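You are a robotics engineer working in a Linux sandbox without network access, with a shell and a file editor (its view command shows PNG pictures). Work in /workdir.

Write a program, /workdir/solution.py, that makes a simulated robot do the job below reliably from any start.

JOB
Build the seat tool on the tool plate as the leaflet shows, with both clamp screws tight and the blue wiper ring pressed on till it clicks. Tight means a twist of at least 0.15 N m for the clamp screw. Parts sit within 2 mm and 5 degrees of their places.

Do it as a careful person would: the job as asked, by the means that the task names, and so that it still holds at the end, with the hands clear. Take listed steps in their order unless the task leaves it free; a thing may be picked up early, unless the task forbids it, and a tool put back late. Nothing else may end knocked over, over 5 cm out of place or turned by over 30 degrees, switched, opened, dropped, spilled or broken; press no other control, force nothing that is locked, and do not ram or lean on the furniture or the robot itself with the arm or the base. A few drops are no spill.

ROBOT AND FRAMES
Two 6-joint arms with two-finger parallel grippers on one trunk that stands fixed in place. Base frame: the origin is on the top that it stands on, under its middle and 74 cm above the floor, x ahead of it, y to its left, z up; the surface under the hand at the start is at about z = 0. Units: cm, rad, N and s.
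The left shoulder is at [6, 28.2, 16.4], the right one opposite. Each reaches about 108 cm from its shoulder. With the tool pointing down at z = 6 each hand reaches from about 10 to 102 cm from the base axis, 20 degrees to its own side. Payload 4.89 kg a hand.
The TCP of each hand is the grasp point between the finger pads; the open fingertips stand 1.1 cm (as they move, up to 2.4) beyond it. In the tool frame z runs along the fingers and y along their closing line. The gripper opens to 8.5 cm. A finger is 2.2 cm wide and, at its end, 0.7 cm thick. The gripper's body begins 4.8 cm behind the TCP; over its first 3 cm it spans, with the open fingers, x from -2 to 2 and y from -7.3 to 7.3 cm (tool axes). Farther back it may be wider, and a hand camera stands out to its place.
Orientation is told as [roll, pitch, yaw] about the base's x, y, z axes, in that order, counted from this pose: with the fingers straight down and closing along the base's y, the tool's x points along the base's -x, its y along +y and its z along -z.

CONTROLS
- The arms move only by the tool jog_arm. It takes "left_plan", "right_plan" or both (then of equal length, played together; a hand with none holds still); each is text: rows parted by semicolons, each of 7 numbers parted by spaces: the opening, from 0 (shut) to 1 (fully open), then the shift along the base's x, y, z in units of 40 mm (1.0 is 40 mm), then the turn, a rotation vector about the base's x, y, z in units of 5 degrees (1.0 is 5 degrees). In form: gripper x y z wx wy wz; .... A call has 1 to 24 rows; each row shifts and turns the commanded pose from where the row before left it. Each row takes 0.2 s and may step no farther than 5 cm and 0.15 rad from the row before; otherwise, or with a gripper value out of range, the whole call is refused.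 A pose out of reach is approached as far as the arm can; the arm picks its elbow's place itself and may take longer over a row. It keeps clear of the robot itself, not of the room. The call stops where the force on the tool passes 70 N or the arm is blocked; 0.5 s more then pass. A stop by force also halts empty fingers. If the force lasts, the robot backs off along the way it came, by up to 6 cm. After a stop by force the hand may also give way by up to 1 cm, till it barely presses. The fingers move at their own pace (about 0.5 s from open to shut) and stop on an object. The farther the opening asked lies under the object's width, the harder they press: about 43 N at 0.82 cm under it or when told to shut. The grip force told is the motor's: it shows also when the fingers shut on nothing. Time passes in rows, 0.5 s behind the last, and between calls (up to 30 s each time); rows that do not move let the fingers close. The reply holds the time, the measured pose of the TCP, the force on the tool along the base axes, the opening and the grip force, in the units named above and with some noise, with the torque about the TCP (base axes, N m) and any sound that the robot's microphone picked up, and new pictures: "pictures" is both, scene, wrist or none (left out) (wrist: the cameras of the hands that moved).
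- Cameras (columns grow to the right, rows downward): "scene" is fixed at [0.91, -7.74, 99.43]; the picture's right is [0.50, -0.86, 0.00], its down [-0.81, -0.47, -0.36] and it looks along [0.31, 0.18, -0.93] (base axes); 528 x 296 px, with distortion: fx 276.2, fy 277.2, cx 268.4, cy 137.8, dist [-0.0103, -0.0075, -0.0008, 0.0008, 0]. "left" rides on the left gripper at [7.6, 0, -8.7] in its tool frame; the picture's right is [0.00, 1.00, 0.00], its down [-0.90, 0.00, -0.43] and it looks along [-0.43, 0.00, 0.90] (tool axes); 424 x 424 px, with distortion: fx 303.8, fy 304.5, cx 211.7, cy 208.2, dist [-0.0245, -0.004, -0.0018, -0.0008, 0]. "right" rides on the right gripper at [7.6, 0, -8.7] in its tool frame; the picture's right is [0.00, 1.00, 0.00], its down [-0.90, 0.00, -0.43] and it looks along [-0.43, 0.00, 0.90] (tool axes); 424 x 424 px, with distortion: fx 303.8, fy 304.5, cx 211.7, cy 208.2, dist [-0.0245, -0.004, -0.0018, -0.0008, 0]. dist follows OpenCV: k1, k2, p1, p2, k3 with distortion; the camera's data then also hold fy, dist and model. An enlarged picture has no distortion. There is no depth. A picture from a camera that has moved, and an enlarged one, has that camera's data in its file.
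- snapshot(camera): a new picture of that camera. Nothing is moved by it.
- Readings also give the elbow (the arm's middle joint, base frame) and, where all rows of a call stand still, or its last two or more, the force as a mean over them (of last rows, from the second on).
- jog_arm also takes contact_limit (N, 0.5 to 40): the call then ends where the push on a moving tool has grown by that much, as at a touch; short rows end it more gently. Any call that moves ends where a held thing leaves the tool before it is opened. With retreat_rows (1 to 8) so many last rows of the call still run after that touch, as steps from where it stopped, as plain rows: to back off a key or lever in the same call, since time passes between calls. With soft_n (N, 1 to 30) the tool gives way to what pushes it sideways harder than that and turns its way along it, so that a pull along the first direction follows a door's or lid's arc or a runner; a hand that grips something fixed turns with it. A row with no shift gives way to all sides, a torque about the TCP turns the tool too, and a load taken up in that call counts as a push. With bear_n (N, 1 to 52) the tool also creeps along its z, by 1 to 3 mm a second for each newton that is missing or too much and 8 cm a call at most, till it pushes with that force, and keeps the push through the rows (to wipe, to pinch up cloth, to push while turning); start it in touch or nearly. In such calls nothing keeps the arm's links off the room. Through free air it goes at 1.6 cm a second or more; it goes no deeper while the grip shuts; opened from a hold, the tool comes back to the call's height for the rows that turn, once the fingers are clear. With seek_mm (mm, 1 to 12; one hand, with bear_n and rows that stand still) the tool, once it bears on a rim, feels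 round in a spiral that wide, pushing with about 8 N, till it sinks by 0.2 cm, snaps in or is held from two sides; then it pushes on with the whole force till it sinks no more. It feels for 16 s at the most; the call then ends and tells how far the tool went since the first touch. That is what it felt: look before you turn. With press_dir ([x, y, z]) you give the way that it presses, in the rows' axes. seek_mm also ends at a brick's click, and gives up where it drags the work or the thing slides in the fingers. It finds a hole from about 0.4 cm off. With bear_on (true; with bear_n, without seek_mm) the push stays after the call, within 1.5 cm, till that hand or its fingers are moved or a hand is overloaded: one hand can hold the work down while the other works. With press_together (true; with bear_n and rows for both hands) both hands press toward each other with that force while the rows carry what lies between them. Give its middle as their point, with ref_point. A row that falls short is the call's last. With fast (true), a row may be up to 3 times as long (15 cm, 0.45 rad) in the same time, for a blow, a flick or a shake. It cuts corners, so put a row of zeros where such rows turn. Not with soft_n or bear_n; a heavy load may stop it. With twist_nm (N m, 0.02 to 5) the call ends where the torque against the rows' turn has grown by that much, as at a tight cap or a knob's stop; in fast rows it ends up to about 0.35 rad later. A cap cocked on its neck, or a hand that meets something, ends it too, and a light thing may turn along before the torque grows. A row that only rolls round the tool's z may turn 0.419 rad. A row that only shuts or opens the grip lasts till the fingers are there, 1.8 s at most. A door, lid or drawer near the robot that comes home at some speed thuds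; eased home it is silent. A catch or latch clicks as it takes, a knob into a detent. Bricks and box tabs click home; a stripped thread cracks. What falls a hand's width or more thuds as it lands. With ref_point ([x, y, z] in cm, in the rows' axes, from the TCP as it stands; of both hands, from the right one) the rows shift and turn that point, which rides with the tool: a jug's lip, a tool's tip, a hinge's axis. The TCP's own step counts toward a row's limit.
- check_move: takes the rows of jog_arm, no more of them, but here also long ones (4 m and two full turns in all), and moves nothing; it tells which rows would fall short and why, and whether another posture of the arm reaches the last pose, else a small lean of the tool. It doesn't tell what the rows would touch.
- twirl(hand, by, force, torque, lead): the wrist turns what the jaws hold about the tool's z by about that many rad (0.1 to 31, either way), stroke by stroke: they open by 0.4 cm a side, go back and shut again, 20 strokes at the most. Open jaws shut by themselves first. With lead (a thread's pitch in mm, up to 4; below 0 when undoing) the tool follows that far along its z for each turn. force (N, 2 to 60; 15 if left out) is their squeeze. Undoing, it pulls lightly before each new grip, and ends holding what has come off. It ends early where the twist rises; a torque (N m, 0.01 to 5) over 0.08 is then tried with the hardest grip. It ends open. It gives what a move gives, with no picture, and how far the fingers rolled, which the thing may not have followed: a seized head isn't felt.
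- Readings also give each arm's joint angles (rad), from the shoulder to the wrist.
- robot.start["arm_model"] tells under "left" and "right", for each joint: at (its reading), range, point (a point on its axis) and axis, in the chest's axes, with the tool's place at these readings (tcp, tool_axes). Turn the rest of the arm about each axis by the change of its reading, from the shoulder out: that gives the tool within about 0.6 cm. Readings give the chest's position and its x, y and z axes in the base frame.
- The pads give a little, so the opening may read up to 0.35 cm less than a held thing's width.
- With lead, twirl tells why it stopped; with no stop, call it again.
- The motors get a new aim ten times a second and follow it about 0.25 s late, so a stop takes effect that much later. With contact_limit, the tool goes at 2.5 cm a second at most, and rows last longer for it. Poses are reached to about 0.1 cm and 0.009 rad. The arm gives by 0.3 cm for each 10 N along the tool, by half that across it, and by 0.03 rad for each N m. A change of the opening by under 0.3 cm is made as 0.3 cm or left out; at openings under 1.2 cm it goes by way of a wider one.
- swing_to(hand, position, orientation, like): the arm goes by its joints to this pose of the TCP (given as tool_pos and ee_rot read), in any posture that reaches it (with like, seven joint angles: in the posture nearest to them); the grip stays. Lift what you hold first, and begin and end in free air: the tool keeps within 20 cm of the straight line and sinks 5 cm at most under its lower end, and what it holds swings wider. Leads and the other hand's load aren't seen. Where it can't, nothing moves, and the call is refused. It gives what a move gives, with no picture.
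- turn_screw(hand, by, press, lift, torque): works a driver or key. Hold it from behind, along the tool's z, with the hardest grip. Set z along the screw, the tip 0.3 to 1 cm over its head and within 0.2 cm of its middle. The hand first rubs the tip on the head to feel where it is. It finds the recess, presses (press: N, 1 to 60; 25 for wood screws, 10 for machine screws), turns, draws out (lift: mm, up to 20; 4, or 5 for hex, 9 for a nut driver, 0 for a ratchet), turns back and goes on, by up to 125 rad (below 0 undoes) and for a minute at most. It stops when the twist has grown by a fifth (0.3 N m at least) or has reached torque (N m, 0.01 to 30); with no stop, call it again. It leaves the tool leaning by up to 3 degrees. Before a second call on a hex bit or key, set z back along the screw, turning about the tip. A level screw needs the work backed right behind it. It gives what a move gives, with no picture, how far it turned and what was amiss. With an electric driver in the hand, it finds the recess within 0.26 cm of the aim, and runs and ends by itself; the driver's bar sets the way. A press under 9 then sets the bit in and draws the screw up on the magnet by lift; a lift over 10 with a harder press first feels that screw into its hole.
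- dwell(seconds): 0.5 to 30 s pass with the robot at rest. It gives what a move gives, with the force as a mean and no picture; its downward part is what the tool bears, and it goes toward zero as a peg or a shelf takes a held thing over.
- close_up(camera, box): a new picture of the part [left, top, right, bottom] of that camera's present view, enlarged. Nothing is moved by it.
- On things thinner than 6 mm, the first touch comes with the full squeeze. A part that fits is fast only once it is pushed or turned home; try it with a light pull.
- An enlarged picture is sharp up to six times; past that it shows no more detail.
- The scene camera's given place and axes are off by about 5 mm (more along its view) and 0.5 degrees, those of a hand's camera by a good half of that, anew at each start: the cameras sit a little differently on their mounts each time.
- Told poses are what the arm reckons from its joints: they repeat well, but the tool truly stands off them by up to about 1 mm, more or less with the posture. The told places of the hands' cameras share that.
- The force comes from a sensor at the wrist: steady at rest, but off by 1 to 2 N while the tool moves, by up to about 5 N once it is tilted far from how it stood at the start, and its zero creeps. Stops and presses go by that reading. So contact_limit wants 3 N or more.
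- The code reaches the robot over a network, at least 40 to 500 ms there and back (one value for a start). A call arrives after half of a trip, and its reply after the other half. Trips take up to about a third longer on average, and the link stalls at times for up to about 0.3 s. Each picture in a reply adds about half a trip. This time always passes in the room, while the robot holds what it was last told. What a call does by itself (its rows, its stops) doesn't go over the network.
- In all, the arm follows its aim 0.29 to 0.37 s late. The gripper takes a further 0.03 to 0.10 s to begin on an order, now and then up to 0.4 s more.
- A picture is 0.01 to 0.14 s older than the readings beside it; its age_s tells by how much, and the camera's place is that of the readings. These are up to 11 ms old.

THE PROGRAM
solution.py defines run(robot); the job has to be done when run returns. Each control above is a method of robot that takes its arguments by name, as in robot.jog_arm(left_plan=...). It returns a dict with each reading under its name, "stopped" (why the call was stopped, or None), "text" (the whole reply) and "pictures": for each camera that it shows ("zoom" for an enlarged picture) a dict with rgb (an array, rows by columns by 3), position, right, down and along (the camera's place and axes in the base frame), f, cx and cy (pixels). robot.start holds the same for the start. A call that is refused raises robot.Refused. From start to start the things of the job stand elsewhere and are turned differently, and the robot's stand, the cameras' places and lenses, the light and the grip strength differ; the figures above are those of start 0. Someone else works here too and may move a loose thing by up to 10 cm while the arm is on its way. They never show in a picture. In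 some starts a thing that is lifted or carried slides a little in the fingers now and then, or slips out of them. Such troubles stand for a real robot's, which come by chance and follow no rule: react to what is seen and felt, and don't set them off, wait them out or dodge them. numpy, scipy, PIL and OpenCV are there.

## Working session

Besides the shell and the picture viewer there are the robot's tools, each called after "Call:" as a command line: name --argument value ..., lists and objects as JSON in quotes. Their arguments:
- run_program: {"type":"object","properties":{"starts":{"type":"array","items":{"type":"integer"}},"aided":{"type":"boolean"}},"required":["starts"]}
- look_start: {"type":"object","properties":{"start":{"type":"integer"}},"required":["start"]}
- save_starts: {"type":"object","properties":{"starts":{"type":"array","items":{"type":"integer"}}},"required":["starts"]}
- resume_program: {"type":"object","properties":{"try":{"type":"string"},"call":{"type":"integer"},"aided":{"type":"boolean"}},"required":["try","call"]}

Start 0 reads:
time: 0.0
left_tool_pos: [57.28, 28.37, 32.78]
left_ee_rot: [0.0, 0.0, -0.002]
left_wrist_force: [0.0, 0.0, 0.0]
left_moment: [0.0, 0.0, 0.0]
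left_finger_gap: 8.53
left_grasp_force: 0.2
left_joint angles: [0.003, 0.051, 0.0, 1.567, 1.62, 1.571, 0.003]
left_elbow: [8.22, 41.3, 58.8]
right_tool_pos: [57.03, -17.27, 34.19]
right_ee_rot: [0.0, 0.0, -0.002]
right_wrist_force: [0.0, 0.0, 0.0]
right_moment: [0.0, 0.0, 0.0]
right_finger_gap: 8.53
right_grasp_force: 0.1
right_joint angles: [0.213, 0.14, 0.0, 1.435, 1.574, 1.571, 0.215]
right_elbow: [11.61, -40.12, 58.51]
chest position: [-0.0, -0.01, 16.4]
chest axes: [[1.0, -0.0004, 0.0], [0.0004, 1.0, 0.0], [0.0, 0.0, 1.0]]
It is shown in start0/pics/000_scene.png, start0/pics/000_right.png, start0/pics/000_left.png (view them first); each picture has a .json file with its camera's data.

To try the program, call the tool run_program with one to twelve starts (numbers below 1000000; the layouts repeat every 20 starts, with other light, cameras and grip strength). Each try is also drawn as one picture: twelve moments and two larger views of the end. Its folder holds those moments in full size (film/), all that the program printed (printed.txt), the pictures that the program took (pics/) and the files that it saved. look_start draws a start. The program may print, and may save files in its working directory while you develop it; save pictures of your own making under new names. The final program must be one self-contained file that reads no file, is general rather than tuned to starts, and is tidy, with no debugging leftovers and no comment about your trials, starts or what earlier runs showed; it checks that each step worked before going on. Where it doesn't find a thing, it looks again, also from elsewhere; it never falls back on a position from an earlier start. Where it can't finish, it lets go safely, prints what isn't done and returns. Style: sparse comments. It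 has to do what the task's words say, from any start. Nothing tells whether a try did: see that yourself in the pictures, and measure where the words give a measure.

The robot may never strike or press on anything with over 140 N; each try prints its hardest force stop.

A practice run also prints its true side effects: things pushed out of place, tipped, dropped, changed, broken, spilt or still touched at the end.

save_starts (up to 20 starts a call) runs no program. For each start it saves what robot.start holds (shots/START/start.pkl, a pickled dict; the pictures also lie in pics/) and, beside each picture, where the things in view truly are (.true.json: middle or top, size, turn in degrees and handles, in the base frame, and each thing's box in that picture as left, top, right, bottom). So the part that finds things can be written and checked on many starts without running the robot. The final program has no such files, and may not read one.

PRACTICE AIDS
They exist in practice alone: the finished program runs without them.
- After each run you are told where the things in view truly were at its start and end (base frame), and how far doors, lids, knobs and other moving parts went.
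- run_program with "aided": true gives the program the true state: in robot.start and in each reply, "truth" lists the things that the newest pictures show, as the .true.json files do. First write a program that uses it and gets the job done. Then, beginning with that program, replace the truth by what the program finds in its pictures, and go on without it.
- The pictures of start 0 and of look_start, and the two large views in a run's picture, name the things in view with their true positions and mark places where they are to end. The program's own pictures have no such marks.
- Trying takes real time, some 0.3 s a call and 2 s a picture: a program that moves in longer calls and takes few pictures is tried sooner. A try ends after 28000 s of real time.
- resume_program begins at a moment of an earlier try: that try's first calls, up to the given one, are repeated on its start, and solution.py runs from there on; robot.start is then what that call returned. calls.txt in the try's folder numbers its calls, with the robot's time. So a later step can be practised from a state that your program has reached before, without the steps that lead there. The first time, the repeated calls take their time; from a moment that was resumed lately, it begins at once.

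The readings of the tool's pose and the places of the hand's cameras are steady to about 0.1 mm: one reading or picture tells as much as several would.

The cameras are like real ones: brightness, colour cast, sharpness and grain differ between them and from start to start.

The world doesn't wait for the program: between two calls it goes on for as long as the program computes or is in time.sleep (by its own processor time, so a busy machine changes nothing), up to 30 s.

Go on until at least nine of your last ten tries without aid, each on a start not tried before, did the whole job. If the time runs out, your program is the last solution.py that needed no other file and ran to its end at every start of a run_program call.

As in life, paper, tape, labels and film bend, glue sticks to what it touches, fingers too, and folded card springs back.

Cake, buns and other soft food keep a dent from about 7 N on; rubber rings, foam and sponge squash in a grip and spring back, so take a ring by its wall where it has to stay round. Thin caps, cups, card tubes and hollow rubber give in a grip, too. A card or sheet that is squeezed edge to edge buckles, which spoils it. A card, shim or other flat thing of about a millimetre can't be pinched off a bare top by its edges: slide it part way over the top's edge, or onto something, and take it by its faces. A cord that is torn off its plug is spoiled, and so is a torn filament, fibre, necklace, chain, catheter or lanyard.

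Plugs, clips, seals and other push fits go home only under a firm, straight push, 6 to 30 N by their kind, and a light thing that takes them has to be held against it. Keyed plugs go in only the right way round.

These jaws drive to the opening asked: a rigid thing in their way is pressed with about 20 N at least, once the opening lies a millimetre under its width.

```bash
cd /workdir; ls -laR . | head -50; cat start0/pics/*.json; nproc; free -g; python3 -c "import cv2, scipy, numpy, sys; print(cv2.__version__, scipy.__version__, numpy.__version__, sys.version)"
```

```text
.:
total 16
drwxr-xr-x  4 agent agent 4096 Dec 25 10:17 .
drwxr-xr-x 22 root  root  4096 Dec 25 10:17 ..
drwxr-xr-x  2 agent agent 4096 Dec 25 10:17 pics
drwxr-xr-x  3 agent agent 4096 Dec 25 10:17 start0

./pics:
total 8
drwxr-xr-x 2 agent agent 4096 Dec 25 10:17 .
drwxr-xr-x 4 agent agent 4096 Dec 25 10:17 ..

./start0:
total 12
drwxr-xr-x 3 agent agent 4096 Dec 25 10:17 .
drwxr-xr-x 4 agent agent 4096 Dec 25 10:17 ..
drwxr-xr-x 2 agent agent 4096 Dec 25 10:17 pics

./start0/pics:
total 676
drwxr-xr-x 2 agent agent   4096 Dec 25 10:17 .
drwxr-xr-x 3 agent agent   4096 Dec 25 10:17 ..
-rw-r--r-- 1 agent agent    273 Jan  1  1970 000_left.json
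-rw-r--r-- 1 agent agent 225633 Jan  1  1970 000_left.png
-rw-r--r-- 1 agent agent    274 Jan  1  1970 000_right.json
-rw-r--r-- 1 agent agent 203753 Jan  1  1970 000_right.png
-rw-r--r-- 1 agent agent    273 Jan  1  1970 000_scene.json
-rw-r--r-- 1 agent agent 235481 Jan  1  1970 000_scene.png
{"position": [49.66, 28.37, 41.46], "right": [0.0023, 1.0, 0.0005], "down": [0.9029, -0.0023, 0.4298], "along": [0.4298, -0.0006, -0.9029], "f": 303.8, "cx": 211.7, "cy": 208.2, "fy": 304.5, "dist": [-0.0245, -0.004, -0.0018, -0.0008, 0], "model": "radial", "age_s": 0.023}{"position": [49.42, -17.25, 42.85], "right": [0.0025, 1.0, 0.0005], "down": [0.9029, -0.0024, 0.4297], "along": [0.4297, -0.0007, -0.9029], "f": 303.8, "cx": 211.7, "cy": 208.2, "fy": 304.5, "dist": [-0.0245, -0.004, -0.0018, -0.0008, 0], "model": "radial", "age_s": 0.022}{"position": [0.91, -7.74, 99.43], "right": [0.5034, -0.864, 0.0], "down": [-0.8068, -0.4701, -0.3579], "along": [0.3092, 0.1801, -0.9338], "f": 276.2, "cx": 268.4, "cy": 137.8, "fy": 277.2, "dist": [-0.0103, -0.0075, -0.0008, 0.0008, 0], "model": "radial", "age_s": 0.033}2
               total        used        free      shared  buff/cache   available
Mem:               3           0           3           0           0           3
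Swap:              0           0           0
4.12.0 1.16.1 2.3.5 3.13.15 (main, Aug  5 2026, 12:25:43) [GCC 15.3.0]
```

View /workdir/start0/pics/000_scene.png

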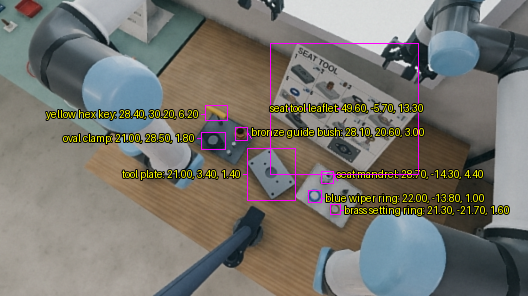

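View /workdir/start0/pics/000_right.png

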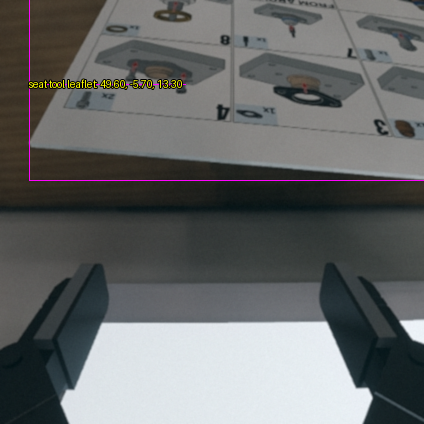

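View /workdir/start0/pics/000_left.png

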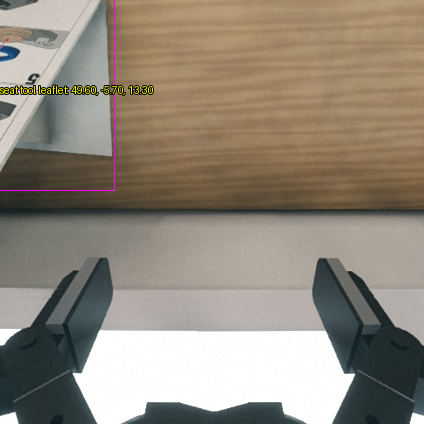

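Call:
save_starts --starts '[0,1,2,3,4,5,6,7,8,9,10,11,12,13,14,15,16,17,18,19]'

```text
shots/0: start.pkl, pics/000_scene.true.json, pics/000_right.true.json, pics/000_left.true.json
shots/1: start.pkl, pics/000_scene.true.json, pics/000_right.true.json, pics/000_left.true.json
shots/2: start.pkl, pics/000_scene.true.json, pics/000_right.true.json, pics/000_left.true.json
shots/3: start.pkl, pics/000_scene.true.json, pics/000_right.true.json, pics/000_left.true.json
shots/4: start.pkl, pics/000_scene.true.json, pics/000_right.true.json, pics/000_left.true.json
shots/5: start.pkl, pics/000_scene.true.json, pics/000_right.true.json, pics/000_left.true.json
shots/6: start.pkl, pics/000_scene.true.json, pics/000_right.true.json, pics/000_left.true.json
shots/7: start.pkl, pics/000_scene.true.json, pics/000_right.true.json, pics/000_left.true.json
shots/8: start.pkl, pics/000_scene.true.json, pics/000_right.true.json, pics/000_left.true.json
shots/9: start.pkl, pics/000_scene.true.json, pics/000_right.true.json, pics/000_left.true.json
shots/10: start.pkl, pics/000_scene.true.json, pics/000_right.true.json, pics/000_left.true.json
shots/11: start.pkl, pics/000_scene.true.json, pics/000_right.true.json, pics/000_left.true.json
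shots/12: start.pkl, pics/000_scene.true.json, pics/000_right.true.json, pics/000_left.true.json
shots/13: start.pkl, pics/000_scene.true.json, pics/000_right.true.json, pics/000_left.true.json
shots/14: start.pkl, pics/000_scene.true.json, pics/000_right.true.json, pics/000_left.true.json
shots/15: start.pkl, pics/000_scene.true.json, pics/000_right.true.json, pics/000_left.true.json
shots/16: start.pkl, pics/000_scene.true.json, pics/000_right.true.json, pics/000_left.true.json
shots/17: start.pkl, pics/000_scene.true.json, pics/000_right.true.json, pics/000_left.true.json
shots/18: start.pkl, pics/000_scene.true.json, pics/000_right.true.json, pics/000_left.true.json
shots/19: start.pkl, pics/000_scene.true.json, pics/000_right.true.json, pics/000_left.true.json
```

```bash
cd /workdir; ls shots shots/0 shots/0/pics; cat shots/0/pics/*scene.true.json; python3 -c "
import pickle
d=pickle.load(open('shots/0/start.pkl','rb'))
for k,v in d.items():
    if k=='pictures':
        for c,p in v.items(): print(c,{a:(b if a!='rgb' else b.shape) for a,b in p.items()})
    else: print(k,repr(v))
"
```

```text
shots:
0
1
10
11
12
13
14
15
16
17
18
19
2
3
4
5
6
7
8
9

shots/0:
pics
start.pkl

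shots/0/pics:
000_left.json
000_left.png
000_left.true.json
000_right.json
000_right.png
000_right.true.json
000_scene.json
000_scene.png
000_scene.true.json
{"time_s": 0.0, "things": [{"name": "tool plate", "centre": [21.0, 3.4, 1.4], "size": [16.0, 10.4, 2.8], "yaw": 64.0, "tilt": 0, "foot_top_z": [0.0, 2.8], "box": [247, 148, 295, 200]}, {"name": "bronze guide bush", "centre": [28.1, 20.6, 3.0], "size": [4.8, 4.8, 5.0], "yaw": -89.0, "tilt": 0, "foot_top_z": [0.5, 5.5], "box": [235, 127, 247, 140]}, {"name": "oval clamp", "centre": [21.0, 28.5, 1.8], "size": [10.1, 5.7, 1.0], "yaw": -89.0, "tilt": 0, "foot_top_z": [1.3, 2.3], "box": [201, 132, 225, 149]}, {"name": "seat mandrel", "centre": [28.7, -14.3, 4.4], "size": [3.6, 3.6, 7.8], "yaw": -95.0, "tilt": 0, "foot_top_z": [0.5, 8.3], "box": [321, 171, 333, 183]}, {"name": "brass setting ring", "centre": [21.3, -21.7, 1.6], "size": [3.4, 3.4, 0.8], "yaw": -95.0, "tilt": 0, "foot_top_z": [1.2, 2.0], "box": [330, 204, 340, 214]}, {"name": "blue wiper ring", "centre": [22.0, -13.8, 1.0], "size": [4.4, 4.4, 1.0], "yaw": -95.0, "tilt": 0, "foot_top_z": [0.5, 1.5], "box": [308, 190, 321, 202]}, {"name": "seat tool leaflet", "centre": [49.6, -5.7, 13.3], "size": [42.0, 19.3, 26.5], "yaw": -95.0, "tilt": 0, "foot_top_z": [0.0, 26.5], "box": [270, 43, 418, 174]}, {"name": "yellow hex key", "centre": [28.4, 30.2, 6.2], "size": [8.4, 1.6, 11.4], "yaw": -89.0, "tilt": 0, "foot_top_z": [0.5, 11.9], "box": [205, 105, 227, 120]}]}stopped None
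text 'time: 0.0\nleft_tool_pos: [57.28, 28.37, 32.78]\nleft_ee_rot: [0.0, 0.0, -0.002]\nleft_wrist_force: [0.0, 0.0, 0.0]\nleft_moment: [0.0, 0.0, 0.0]\nleft_finger_gap: 8.53\nleft_grasp_force: 0.2\nleft_joint angles: [0.003, 0.051, 0.0, 1.567, 1.62, 1.571, 0.003]\nleft_elbow: [8.22, 41.3, 58.8]\nright_tool_pos: [57.03, -17.27, 34.19]\nright_ee_rot: [0.0, 0.0, -0.002]\nright_wrist_force: [0.0, 0.0, 0.0]\nright_moment: [0.0, 0.0, 0.0]\nright_finger_gap: 8.53\nright_grasp_force: 0.1\nright_joint angles: [0.213, 0.14, 0.0, 1.435, 1.574, 1.571, 0.215]\nright_elbow: [11.61, -40.12, 58.51]\nchest position: [-0.0, -0.01, 16.4]\nchest axes: [[1.0, -0.0004, 0.0], [0.0004, 1.0, 0.0], [0.0, 0.0, 1.0]]'
time 0.0
left_tool_pos [57.28, 28.37, 32.78]
left_ee_rot [0.0, 0.0, -0.002]
left_wrist_force [0.0, 0.0, 0.0]
left_moment [0.0, 0.0, 0.0]
left_finger_gap 8.53
left_grasp_force 0.2
left_joint angles [0.003, 0.051, 0.0, 1.567, 1.62, 1.571, 0.003]
left_elbow [8.22, 41.3, 58.8]
right_tool_pos [57.03, -17.27, 34.19]
right_ee_rot [0.0, 0.0, -0.002]
right_wrist_force [0.0, 0.0, 0.0]
right_moment [0.0, 0.0, 0.0]
right_finger_gap 8.53
right_grasp_force 0.1
right_joint angles [0.213, 0.14, 0.0, 1.435, 1.574, 1.571, 0.215]
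right_elbow [11.61, -40.12, 58.51]
chest position [-0.0, -0.01, 16.4]
chest axes [[1.0, -0.0004, 0.0], [0.0004, 1.0, 0.0], [0.0, 0.0, 1.0]]
scene {'position': array([ 0.91, -7.74, 99.43]), 'right': array([ 0.5034, -0.864 ,  0.    ]), 'down': array([-0.8068, -0.4701, -0.3579]), 'along': array([ 0.3092,  0.1801, -0.9338]), 'f': 276.2, 'cx': 268.4, 'cy': 137.8, 'fy': 277.2, 'dist': array([-0.0103, -0.0075, -0.0008,  0.0008,  0.    ]), 'model': 'radial', 'age_s': 0.033, 'rgb': (296, 528, 3)}
right {'position': array([ 49.42, -17.25,  42.85]), 'right': array([2.5e-03, 1.0e+00, 5.0e-04]), 'down': array([ 0.9029, -0.0024,  0.4297]), 'along': array([ 4.297e-01, -7.000e-04, -9.029e-01]), 'f': 303.8, 'cx': 211.7, 'cy': 208.2, 'fy': 304.5, 'dist': array([-0.0245, -0.004 , -0.0018, -0.0008,  0.    ]), 'model': 'radial', 'age_s': 0.022, 'rgb': (424, 424, 3)}
left {'position': array([49.66, 28.37, 41.46]), 'right': array([2.3e-03, 1.0e+00, 5.0e-04]), 'down': array([ 0.9029, -0.0023,  0.4298]), 'along': array([ 4.298e-01, -6.000e-04, -9.029e-01]), 'f': 303.8, 'cx': 211.7, 'cy': 208.2, 'fy': 304.5, 'dist': array([-0.0245, -0.004 , -0.0018, -0.0008,  0.    ]), 'model': 'radial', 'age_s': 0.023, 'rgb': (424, 424, 3)}
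arm_model {'left': {'at': [0.00384, 0.05096, 0.0, 1.56783, 1.61932, 1.57027, 0.00314], 'range': [[-2.96706, 2.96706], [-1.65806, 1.95477], [0.0, 0.0], [0.03491, 2.86234], [-1.15192, 4.76475], [-2.96706, 2.96706], [-3.05433, 3.05433]], 'point': [[6.0, 42.0, 0.0], [5.95, 28.2, 0.0], [5.95, 28.2, 0.0], [8.16, 41.29, 42.45], [47.32, 41.14, 40.56], [47.27, 28.44, 40.56], [57.27, 28.4, 30.57]], 'axis': [[0.0, 0.0, -1.0], [0.0038, 1.0, 0.0], [0.0, 0.0, 0.0], [0.0038, 1.0, 0.0], [-0.0038, -1.0, 0.0], [1.0, -0.0038, 0.0004], [-0.0004, 0.0005, 1.0]], 'slides': [False, False, False, False, False, False, False], 'tcp': [57.28, 28.39, 16.36], 'tool_axes': [[-1.0, 0.0007, -0.0004], [0.0007, 1.0, -0.0005], [0.0004, -0.0005, -1.0]]}, 'right': {'at': [0.21328, 0.13945, 0.0, 1.43396, 1.57359, 1.57115, 0.21415], 'range': [[-2.96706, 2.96706], [-1.65806, 1.95477], [0.0, 0.0], [0.03491, 2.86234], [-1.15192, 4.76475], [-2.96706, 2.96706], [-3.05433, 3.05433]], 'point': [[6.0, -42.0, 0.0], [3.08, -28.51, 0.0], [3.08, -28.51, 0.0], [11.62, -40.07, 42.09], [49.93, -31.77, 42.0], [47.25, -19.36, 42.0], [57.02, -17.25, 32.0]], 'axis': [[0.0, 0.0, 1.0], [-0.2116, 0.9774, 0.0], [0.0, 0.0, 0.0], [-0.2116, 0.9774, 0.0], [0.2116, -0.9774, 0.0], [-0.9774, -0.2116, -0.0003], [0.0003, -0.0002, -1.0]], 'slides': [False, False, False, False, False, False, False], 'tcp': [57.03, -17.25, 17.79], 'tool_axes': [[-1.0, 0.001, -0.0003], [0.001, 1.0, -0.0002], [0.0003, -0.0002, -1.0]]}}
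```

```bash
cd /workdir; python3 -c "
import json,pickle
for s in range(20):
    t=json.load(open(f'shots/{s}/pics/000_scene.true.json'))['things']
    d=pickle.load(open(f'shots/{s}/start.pkl','rb'))
    print(s, d['left_tool_pos'], d['right_tool_pos'], d['pictures']['scene']['position'], d['chest position'])
    for x in t: print('    ',x['name'],x['centre'],x['size'],x['yaw'],x['foot_top_z'])
" | head -120
python3 -c "
from PIL import Image
W=Image.new('RGB',(528*4,296*5))
for s in range(20):
    W.paste(Image.open(f'shots/{s}/pics/000_scene.png'),(528*(s%4),296*(s//4)))
W.save('all_scene.png')
"
cat > solution.py <<'E'
import numpy as np
def run(robot):
    for box in ([270,35,420,180],[285,40,355,110],[340,65,420,145],[265,85,335,150],[320,110,400,180],[190,95,260,170],[240,140,310,210],[295,160,370,235]):
        r=robot.close_up(camera='scene',box=box)
        print({k:(v if k!='rgb' else v.shape) for k,v in r['pictures']['zoom'].items()})
    print(r['text'])
E
```

```text
0 [57.28, 28.37, 32.78] [57.03, -17.27, 34.19] [ 0.91 -7.74 99.43] [-0.0, -0.01, 16.4]
     tool plate [21.0, 3.4, 1.4] [16.0, 10.4, 2.8] 64.0 [0.0, 2.8]
     bronze guide bush [28.1, 20.6, 3.0] [4.8, 4.8, 5.0] -89.0 [0.5, 5.5]
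     oval clamp [21.0, 28.5, 1.8] [10.1, 5.7, 1.0] -89.0 [1.3, 2.3]
     seat mandrel [28.7, -14.3, 4.4] [3.6, 3.6, 7.8] -95.0 [0.5, 8.3]
     brass setting ring [21.3, -21.7, 1.6] [3.4, 3.4, 0.8] -95.0 [1.2, 2.0]
     blue wiper ring [22.0, -13.8, 1.0] [4.4, 4.4, 1.0] -95.0 [0.5, 1.5]
     seat tool leaflet [49.6, -5.7, 13.3] [42.0, 19.3, 26.5] -95.0 [0.0, 26.5]
     yellow hex key [28.4, 30.2, 6.2] [8.4, 1.6, 11.4] -89.0 [0.5, 11.9]
1 [58.87, 42.06, 27.34] [55.57, -7.88, 31.22] [-9.69  2.31 84.33] [-0.0, 0.0, 16.4]
     tool plate [17.5, 8.2, 1.4] [16.0, 10.4, 2.8] 169.0 [0.0, 2.8]
     bronze guide bush [28.3, 22.9, 3.0] [4.8, 4.8, 5.0] -87.0 [0.5, 5.5]
     oval clamp [20.9, 30.4, 1.8] [10.1, 5.7, 1.0] -87.0 [1.3, 2.3]
     seat mandrel [27.8, -10.5, 4.4] [3.6, 3.6, 7.8] -78.0 [0.5, 8.3]
     pilot pin [29.5, -18.3, 3.6] [1.4, 1.4, 6.2] -78.0 [0.5, 6.7]
     brass setting ring [22.9, -19.7, 1.6] [3.4, 3.4, 0.8] -78.0 [1.2, 2.0]
     blue wiper ring [21.2, -11.9, 1.0] [4.4, 4.4, 1.0] -78.0 [0.5, 1.5]
     seat tool leaflet [51.8, -5.8, 13.3] [42.0, 19.3, 26.5] -78.0 [0.0, 26.5]
     yellow hex key [28.1, 32.5, 6.2] [8.4, 1.6, 11.4] -87.0 [0.5, 11.9]
     mandrel tray [25.4, -15.1, 1.0] [19.0, 15.0, 1.9] -78.0 [0.0, 1.9]
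2 [54.91, 11.31, 24.83] [56.21, -41.42, 33.83] [ 18.47 -96.79  32.97] [0.0, 0.01, 16.41]
     tool plate [29.6, -3.7, 1.4] [16.0, 10.4, 2.8] -10.0 [0.0, 2.8]
     bronze guide bush [33.5, 10.9, 3.0] [4.8, 4.8, 5.0] -88.0 [0.5, 5.5]
     oval clamp [26.3, 18.7, 1.8] [10.1, 5.7, 1.0] -88.0 [1.3, 2.3]
     seat mandrel [33.3, -21.9, 4.4] [3.6, 3.6, 7.8] -90.0 [0.5, 8.3]
     pilot pin [33.3, -29.9, 3.6] [1.4, 1.4, 6.2] -90.0 [0.5, 6.7]
     brass setting ring [26.5, -29.9, 1.6] [3.4, 3.4, 0.8] -90.0 [1.2, 2.0]
     clamp screw [28.7, 10.8, 2.0] [1.3, 1.3, 3.0] -88.0 [0.5, 3.5]
     clamp screw [25.1, 10.7, 2.0] [1.3, 1.3, 3.0] -88.0 [0.5, 3.5]
     blue wiper ring [26.5, -21.9, 1.0] [4.4, 4.4, 1.0] -90.0 [0.5, 1.5]
     seat tool leaflet [58.6, -4.1, 13.3] [42.0, 19.3, 26.5] -78.0 [0.0, 26.5]
     yellow hex key [33.6, 20.5, 6.2] [8.4, 1.6, 11.4] -88.0 [0.5, 11.9]
     bush tray [29.8, 16.0, 2.4] [19.0, 15.0, 4.7] -88.0 [0.0, 4.7]
3 [44.92, 33.62, 32.52] [55.02, -10.95, 29.48] [-4.6  12.86 98.16] [-0.02, -0.0, 16.39]
     tool plate [22.2, 3.0, 1.4] [16.0, 10.4, 2.8] -31.0 [0.0, 2.8]
     bronze guide bush [28.3, 25.3, 3.0] [4.8, 4.8, 5.0] -88.0 [0.5, 5.5]
     oval clamp [21.1, 33.1, 1.8] [10.1, 5.7, 1.0] -88.0 [1.3, 2.3]
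     seat mandrel [28.3, -13.3, 4.4] [3.6, 3.6, 7.8] -82.0 [0.5, 8.3]
     pilot pin [29.4, -21.3, 3.6] [1.4, 1.4, 6.2] -82.0 [0.5, 6.7]
     brass setting ring [22.7, -22.2, 1.6] [3.4, 3.4, 0.8] -82.0 [1.2, 2.0]
     blue wiper ring [21.6, -14.2, 1.0] [4.4, 4.4, 1.0] -82.0 [0.5, 1.5]
     yellow hex key [28.4, 35.0, 6.2] [8.4, 1.6, 11.4] -88.0 [0.5, 11.9]
     seat tool leaflet [51.6, 15.5, 13.3] [42.0, 19.3, 26.5] -92.0 [0.0, 26.5]
     bush tray [24.5, 30.4, 2.4] [19.0, 15.0, 4.7] -88.0 [0.0, 4.7]
     mandrel tray [25.5, -17.8, 1.0] [19.0, 15.0, 1.9] -82.0 [0.0, 1.9]
4 [55.65, 7.21, 28.88] [57.57, -53.04, 30.84] [ 9.44 71.71 54.7 ] [-0.01, 0.01, 16.39]
     tool plate [25.4, -8.4, 1.4] [16.0, 10.4, 2.8] -169.0 [0.0, 2.8]
     bronze guide bush [28.6, 10.8, 3.0] [4.8, 4.8, 5.0] -90.0 [0.5, 5.5]
     oval clamp [21.6, 18.8, 1.8] [10.1, 5.7, 1.0] -90.0 [1.3, 2.3]
     seat mandrel [29.2, -23.8, 4.4] [3.6, 3.6, 7.8] -93.0 [0.5, 8.3]
     pilot pin [28.8, -31.8, 3.6] [1.4, 1.4, 6.2] -93.0 [0.5, 6.7]
     brass setting ring [22.0, -31.4, 1.6] [3.4, 3.4, 0.8] -93.0 [1.2, 2.0]
     clamp screw [23.8, 10.8, 2.0] [1.3, 1.3, 3.0] -90.0 [0.5, 3.5]
     clamp screw [20.2, 10.8, 2.0] [1.3, 1.3, 3.0] -90.0 [0.5, 3.5]
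     blue wiper ring [22.4, -23.5, 1.0] [4.4, 4.4, 1.0] -93.0 [0.5, 1.5]
     seat tool leaflet [51.9, -0.2, 13.3] [42.0, 19.3, 26.5] -95.0 [0.0, 26.5]
     yellow hex key [29.0, 20.4, 6.2] [8.4, 1.6, 11.4] -90.0 [0.5, 11.9]
     bush tray [25.0, 16.0, 2.4] [19.0, 15.0, 4.7] -90.0 [0.0, 4.7]
5 [53.12, 17.96, 31.79] [52.53, -19.67, 31.17] [  9.66 -76.26  39.02] [0.02, -0.01, 16.42]
     tool plate [31.4, 1.1, 1.4] [16.0, 10.4, 2.8] 88.0 [0.0, 2.8]
     bronze guide bush [33.6, 15.8, 3.0] [4.8, 4.8, 5.0] -90.0 [0.5, 5.5]
     oval clamp [26.6, 23.8, 1.8] [10.1, 5.7, 1.0] -90.0 [1.3, 2.3]
     seat mandrel [34.3, -19.7, 4.4] [3.6, 3.6, 7.8] -111.0 [0.5, 8.3]
     pilot pin [31.3, -27.1, 3.6] [1.4, 1.4, 6.2] -111.0 [0.5, 6.7]
     brass setting ring [25.0, -24.6, 1.6] [3.4, 3.4, 0.8] -111.0 [1.2, 2.0]
     clamp screw [28.8, 15.8, 2.0] [1.3, 1.3, 3.0] -90.0 [0.5, 3.5]
     clamp screw [25.2, 15.8, 2.0] [1.3, 1.3, 3.0] -90.0 [0.5, 3.5]
     blue wiper ring [27.9, -17.2, 1.0] [4.4, 4.4, 1.0] -111.0 [0.5, 1.5]
     seat tool leaflet [58.0, -10.6, 13.3] [42.0, 19.3, 26.5] -88.0 [0.0, 26.5]
     yellow hex key [34.0, 25.4, 6.2] [8.4, 1.6, 11.4] -90.0 [0.5, 11.9]
     mandrel tray [29.6, -22.1, 1.0] [19.0, 15.0, 1.9] -111.0 [0.0, 1.9]
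     bush tray [30.0, 21.0, 2.4] [19.0, 15.0, 4.7] -90.0 [0.0, 4.7]
6 [58.49, 42.12, 27.71] [54.6, -12.83, 30.31] [ 6.1  83.01 63.5 ] [-0.0, 0.01, 16.42]
     tool plate [27.2, 3.1, 1.4] [16.0, 10.4, 2.8] -34.0 [0.0, 2.8]
     bronze guide bush [33.1, 25.1, 3.0] [4.8, 4.8, 5.0] -83.0 [0.5, 5.5]
     oval clamp [25.2, 32.1, 1.8] [10.1, 5.7, 1.0] -83.0 [1.3, 2.3]
     seat mandrel [33.7, -13.9, 4.4] [3.6, 3.6, 7.8] -90.0 [0.5, 8.3]
     pilot pin [33.8, -21.9, 3.6] [1.4, 1.4, 6.2] -90.0 [0.5, 6.7]
     brass setting ring [27.0, -22.0, 1.6] [3.4, 3.4, 0.8] -90.0 [1.2, 2.0]
     clamp screw [28.4, 24.5, 2.0] [1.3, 1.3, 3.0] -83.0 [0.5, 3.5]
     clamp screw [24.8, 24.0, 2.0] [1.3, 1.3, 3.0] -83.0 [0.5, 3.5]
     blue wiper ring [26.9, -14.0, 1.0] [4.4, 4.4, 1.0] -90.0 [0.5, 1.5]
     seat tool leaflet [54.0, 6.5, 13.3] [42.0, 19.3, 26.5] -100.0 [0.0, 26.5]
     yellow hex key [32.3, 34.6, 6.2] [8.4, 1.6, 11.4] -83.0 [0.5, 11.9]
     mandrel tray [30.3, -18.0, 1.0] [19.0, 15.0, 1.9] -90.0 [0.0, 1.9]
     bush tray [28.9, 29.8, 2.4] [19.0, 15.0, 4.7] -83.0 [0.0, 4.7]
7 [47.51, 1.23, 28.03] [58.57, -47.15, 29.87] [-5.15 61.7  50.99] [-0.01, -0.01, 16.41]
     tool plate [31.7, -9.2, 1.4] [16.0, 10.4, 2.8] -11.0 [0.0, 2.8]
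     bronze guide bush [33.6, 5.8, 3.0] [4.8, 4.8, 5.0] -90.0 [0.5, 5.5]
     oval clamp [26.6, 13.8, 1.8] [10.1, 5.7, 1.0] -90.0 [1.3, 2.3]
     seat mandrel [32.7, -26.4, 4.4] [3.6, 3.6, 7.8] -84.0 [0.5, 8.3]
     pilot pin [33.5, -34.4, 3.6] [1.4, 1.4, 6.2] -84.0 [0.5, 6.7]
     clamp screw [28.8, 5.8, 2.0] [1.3, 1.3, 3.0] -90.0 [0.5, 3.5]
     clamp screw [25.2, 5.8, 2.0] [1.3, 1.3, 3.0] -90.0 [0.5, 3.5]
     blue wiper ring [26.0, -27.1, 1.0] [4.4, 4.4, 1.0] -84.0 [0.5, 1.5]
     yellow hex key [34.0, 15.4, 6.2] [8.4, 1.6, 11.4] -90.0 [0.5, 11.9]
     seat tool leaflet [57.8, -13.8, 13.3] [42.0, 19.3, 26.5] -89.0 [0.0, 26.5]
     bush tray [30.0, 11.0, 2.4] [19.0, 15.0, 4.7] -90.0 [0.0, 4.7]
     mandrel tray [29.7, -30.7, 1.0] [19.0, 15.0, 1.9] -84.0 [0.0, 1.9]
8 [54.46, 13.6, 30.07] [57.14, -44.33, 28.46] [ -5.22  -2.47 100.73] [0.01, 0.01, 16.41]
     tool plate [28.1, -7.0, 1.4] [16.0, 10.4, 2.8] -121.0 [0.0, 2.8]
     bronze guide bush [32.5, 9.1, 3.0] [4.8, 4.8, 5.0] -91.0 [0.5, 5.5]
     oval clamp [25.6, 17.2, 1.8] [10.1, 5.7, 1.0] -91.0 [1.3, 2.3]
     seat mandrel [34.7, -23.9, 4.4] [3.6, 3.6, 7.8] -89.0 [0.5, 8.3]
     pilot pin [34.9, -31.9, 3.6] [1.4, 1.4, 6.2] -89.0 [0.5, 6.7]
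     brass setting ring [28.1, -32.1, 1.6] [3.4, 3.4, 0.8] -89.0 [1.2, 2.0]
     blue wiper ring [27.9, -24.1, 1.0] [4.4, 4.4, 1.0] -89.0 [0.5, 1.5]
     seat tool leaflet [56.1, 2.9, 13.3] [42.0, 19.3, 26.5] -78.0 [0.0, 26.5]
     yellow hex key [33.0, 18.7, 6.2] [8.4, 1.6, 11.4] -91.0 [0.5, 11.9]
     bush tray [28.9, 14.4, 2.4] [19.0, 15.0, 4.7] -91.0 [0.0, 4.7]
     mandrel tray [31.4, -28.0, 1.0] [19.0, 15.0, 1.9] -89.0 [0.0, 1.9]
9 [56.04, 2.54, 33.88] [51.98, -45.02, 29.9] [-9.24 -1.66 84.57] [-0.02, -0.0, 16.41]
     tool plate [31.9, -11.0, 1.4] [16.0, 10.4, 2.8] 77.0 [0.0, 2.8]
     bronze guide bush [28.6, 5.8, 3.0] [4.8, 4.8, 5.0] -90.0 [0.5, 5.5]
     oval clamp [21.6, 13.8, 1.8] [10.1, 5.7, 1.0] -90.0 [1.3, 2.3]
     seat mandrel [28.3, -28.9, 4.4] [3.6, 3.6, 7.8] -96.0 [0.5, 8.3]
     blue wiper ring [21.6, -28.2, 1.0] [4.4, 4.4, 1.0] -96.0 [0.5, 1.5]
     seat tool leaflet [50.6, -12.6, 13.3] [42.0, 19.3, 26.5] -90.0 [0.0, 26.5]
     yellow hex key [29.0, 15.4, 6.2] [8.4, 1.6, 11.4] -90.0 [0.5, 11.9]
     mandrel tray [24.5, -32.5, 1.0] [19.0, 15.0, 1.9] -96.0 [0.0, 1.9]Exception ignored on flushing sys.stdout:
BrokenPipeError: [Errno 32] Broken pipe
```

Call:
run_program --starts '[0]' --aided true

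```text
start 0: the program ran to its end; ended at 1 s after 8 calls; force stops 0; side effects: none; picture: runs/002_start0/film.png
truly, at the start (base frame, cm): tool plate middle [21.0, 3.4, 1.4], turned 64.0 degrees; bronze guide bush middle [28.1, 20.6, 3.0], turned -89.0 degrees; oval clamp middle [21.0, 28.5, 1.8], turned -89.0 degrees; seat mandrel middle [28.7, -14.3, 4.4], turned -95.0 degrees; brass setting ring middle [21.3, -21.7, 1.6], turned -95.0 degrees; blue wiper ring middle [22.0, -13.8, 1.0], turned -95.0 degrees; seat tool leaflet middle [49.6, -5.7, 13.3], turned -95.0 degrees; yellow hex key middle [28.4, 30.2, 6.2], turned -89.0 degrees
truly, at the end (base frame, cm): tool plate middle [21.0, 3.4, 1.4], turned 64.0 degrees; bronze guide bush middle [28.1, 20.6, 3.0], turned -89.0 degrees; oval clamp middle [21.0, 28.5, 1.8], turned -89.0 degrees; seat mandrel middle [28.7, -14.3, 4.4], turned -95.0 degrees; pilot pin middle [28.1, -22.3, 3.6], turned -95.0 degrees; brass setting ring middle [21.3, -21.7, 1.6], turned -95.0 degrees; blue wiper ring middle [22.0, -13.8, 1.0], turned -95.0 degrees; seat tool leaflet middle [49.6, -5.7, 13.3], turned -95.0 degrees; yellow hex key middle [28.4, 30.2, 6.2], turned -89.0 degrees
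{'position': array([ 0.91, -7.74, 99.43]), 'right': array([ 0.5034, -0.864 ,  0.    ]), 'down': array([-0.8068, -0.4701, -0.3579]), 'along': array([ 0.3092,  0.1801, -0.9338]), 'f': 563.6, 'cx': 107.0, 'cy': 209.8, 'age_s': 0.026, 'rgb': (296, 528, 3)}
{'position': array([ 0.91, -7.74, 99.43]), 'right': array([ 0.5034, -0.864 ,  0.    ]), 'down': array([-0.8068, -0.4701, -0.3579]), 'along': array([ 0.3092,  0.1801, -0.9338]), 'f': 1170.3, 'cx': 45.1, 'cy': 413.4, 'age_s': 0.026, 'rgb': (296, 528, 3)}
{'position': array([ 0.91, -7.74, 99.43]), 'right': array([ 0.5034, -0.864 ,  0.    ]), 'down': array([-0.8068, -0.4701, -0.3579]), 'along': array([ 0.3092,  0.1801, -0.9338]), 'f': 1021.9, 'cx': -149.9, 'cy': 269.1, 'age_s': 0.022, 'rgb': (296, 528, 3)}
{'position': array([ 0.91, -7.74, 99.43]), 'right': array([ 0.5034, -0.864 ,  0.    ]), 'down': array([-0.8068, -0.4701, -0.3579]), 'along': array([ 0.3092,  0.1801, -0.9338]), 'f': 1261.9, 'cx': 119.4, 'cy': 240.3, 'age_s': 0.032, 'rgb': (296, 528, 3)}
{'position': array([ 0.91, -7.74, 99.43]), 'right': array([ 0.5034, -0.864 ,  0.    ]), 'down': array([-0.8068, -0.4701, -0.3579]), 'along': array([ 0.3092,  0.1801, -0.9338]), 'f': 1170.3, 'cx': -124.8, 'cy': 117.3, 'age_s': 0.041, 'rgb': (296, 528, 3)}
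{'position': array([ 0.91, -7.74, 99.43]), 'right': array([ 0.5034, -0.864 ,  0.    ]), 'down': array([-0.8068, -0.4701, -0.3579]), 'along': array([ 0.3092,  0.1801, -0.9338]), 'f': 1093.7, 'cx': 436.0, 'cy': 168.8, 'age_s': 0.027, 'rgb': (296, 528, 3)}
{'position': array([ 0.91, -7.74, 99.43]), 'right': array([ 0.5034, -0.864 ,  0.    ]), 'down': array([-0.8068, -0.4701, -0.3579]), 'along': array([ 0.3092,  0.1801, -0.9338]), 'f': 1171.7, 'cx': 236.0, 'cy': -9.5, 'age_s': 0.047, 'rgb': (296, 528, 3)}
{'position': array([ 0.91, -7.74, 99.43]), 'right': array([ 0.5034, -0.864 ,  0.    ]), 'down': array([-0.8068, -0.4701, -0.3579]), 'along': array([ 0.3092,  0.1801, -0.9338]), 'f': 1089.7, 'cx': 10.4, 'cy': -87.6, 'age_s': 0.033, 'rgb': (296, 528, 3)}
3.95 times; it has an f, cx and cy of its own
```

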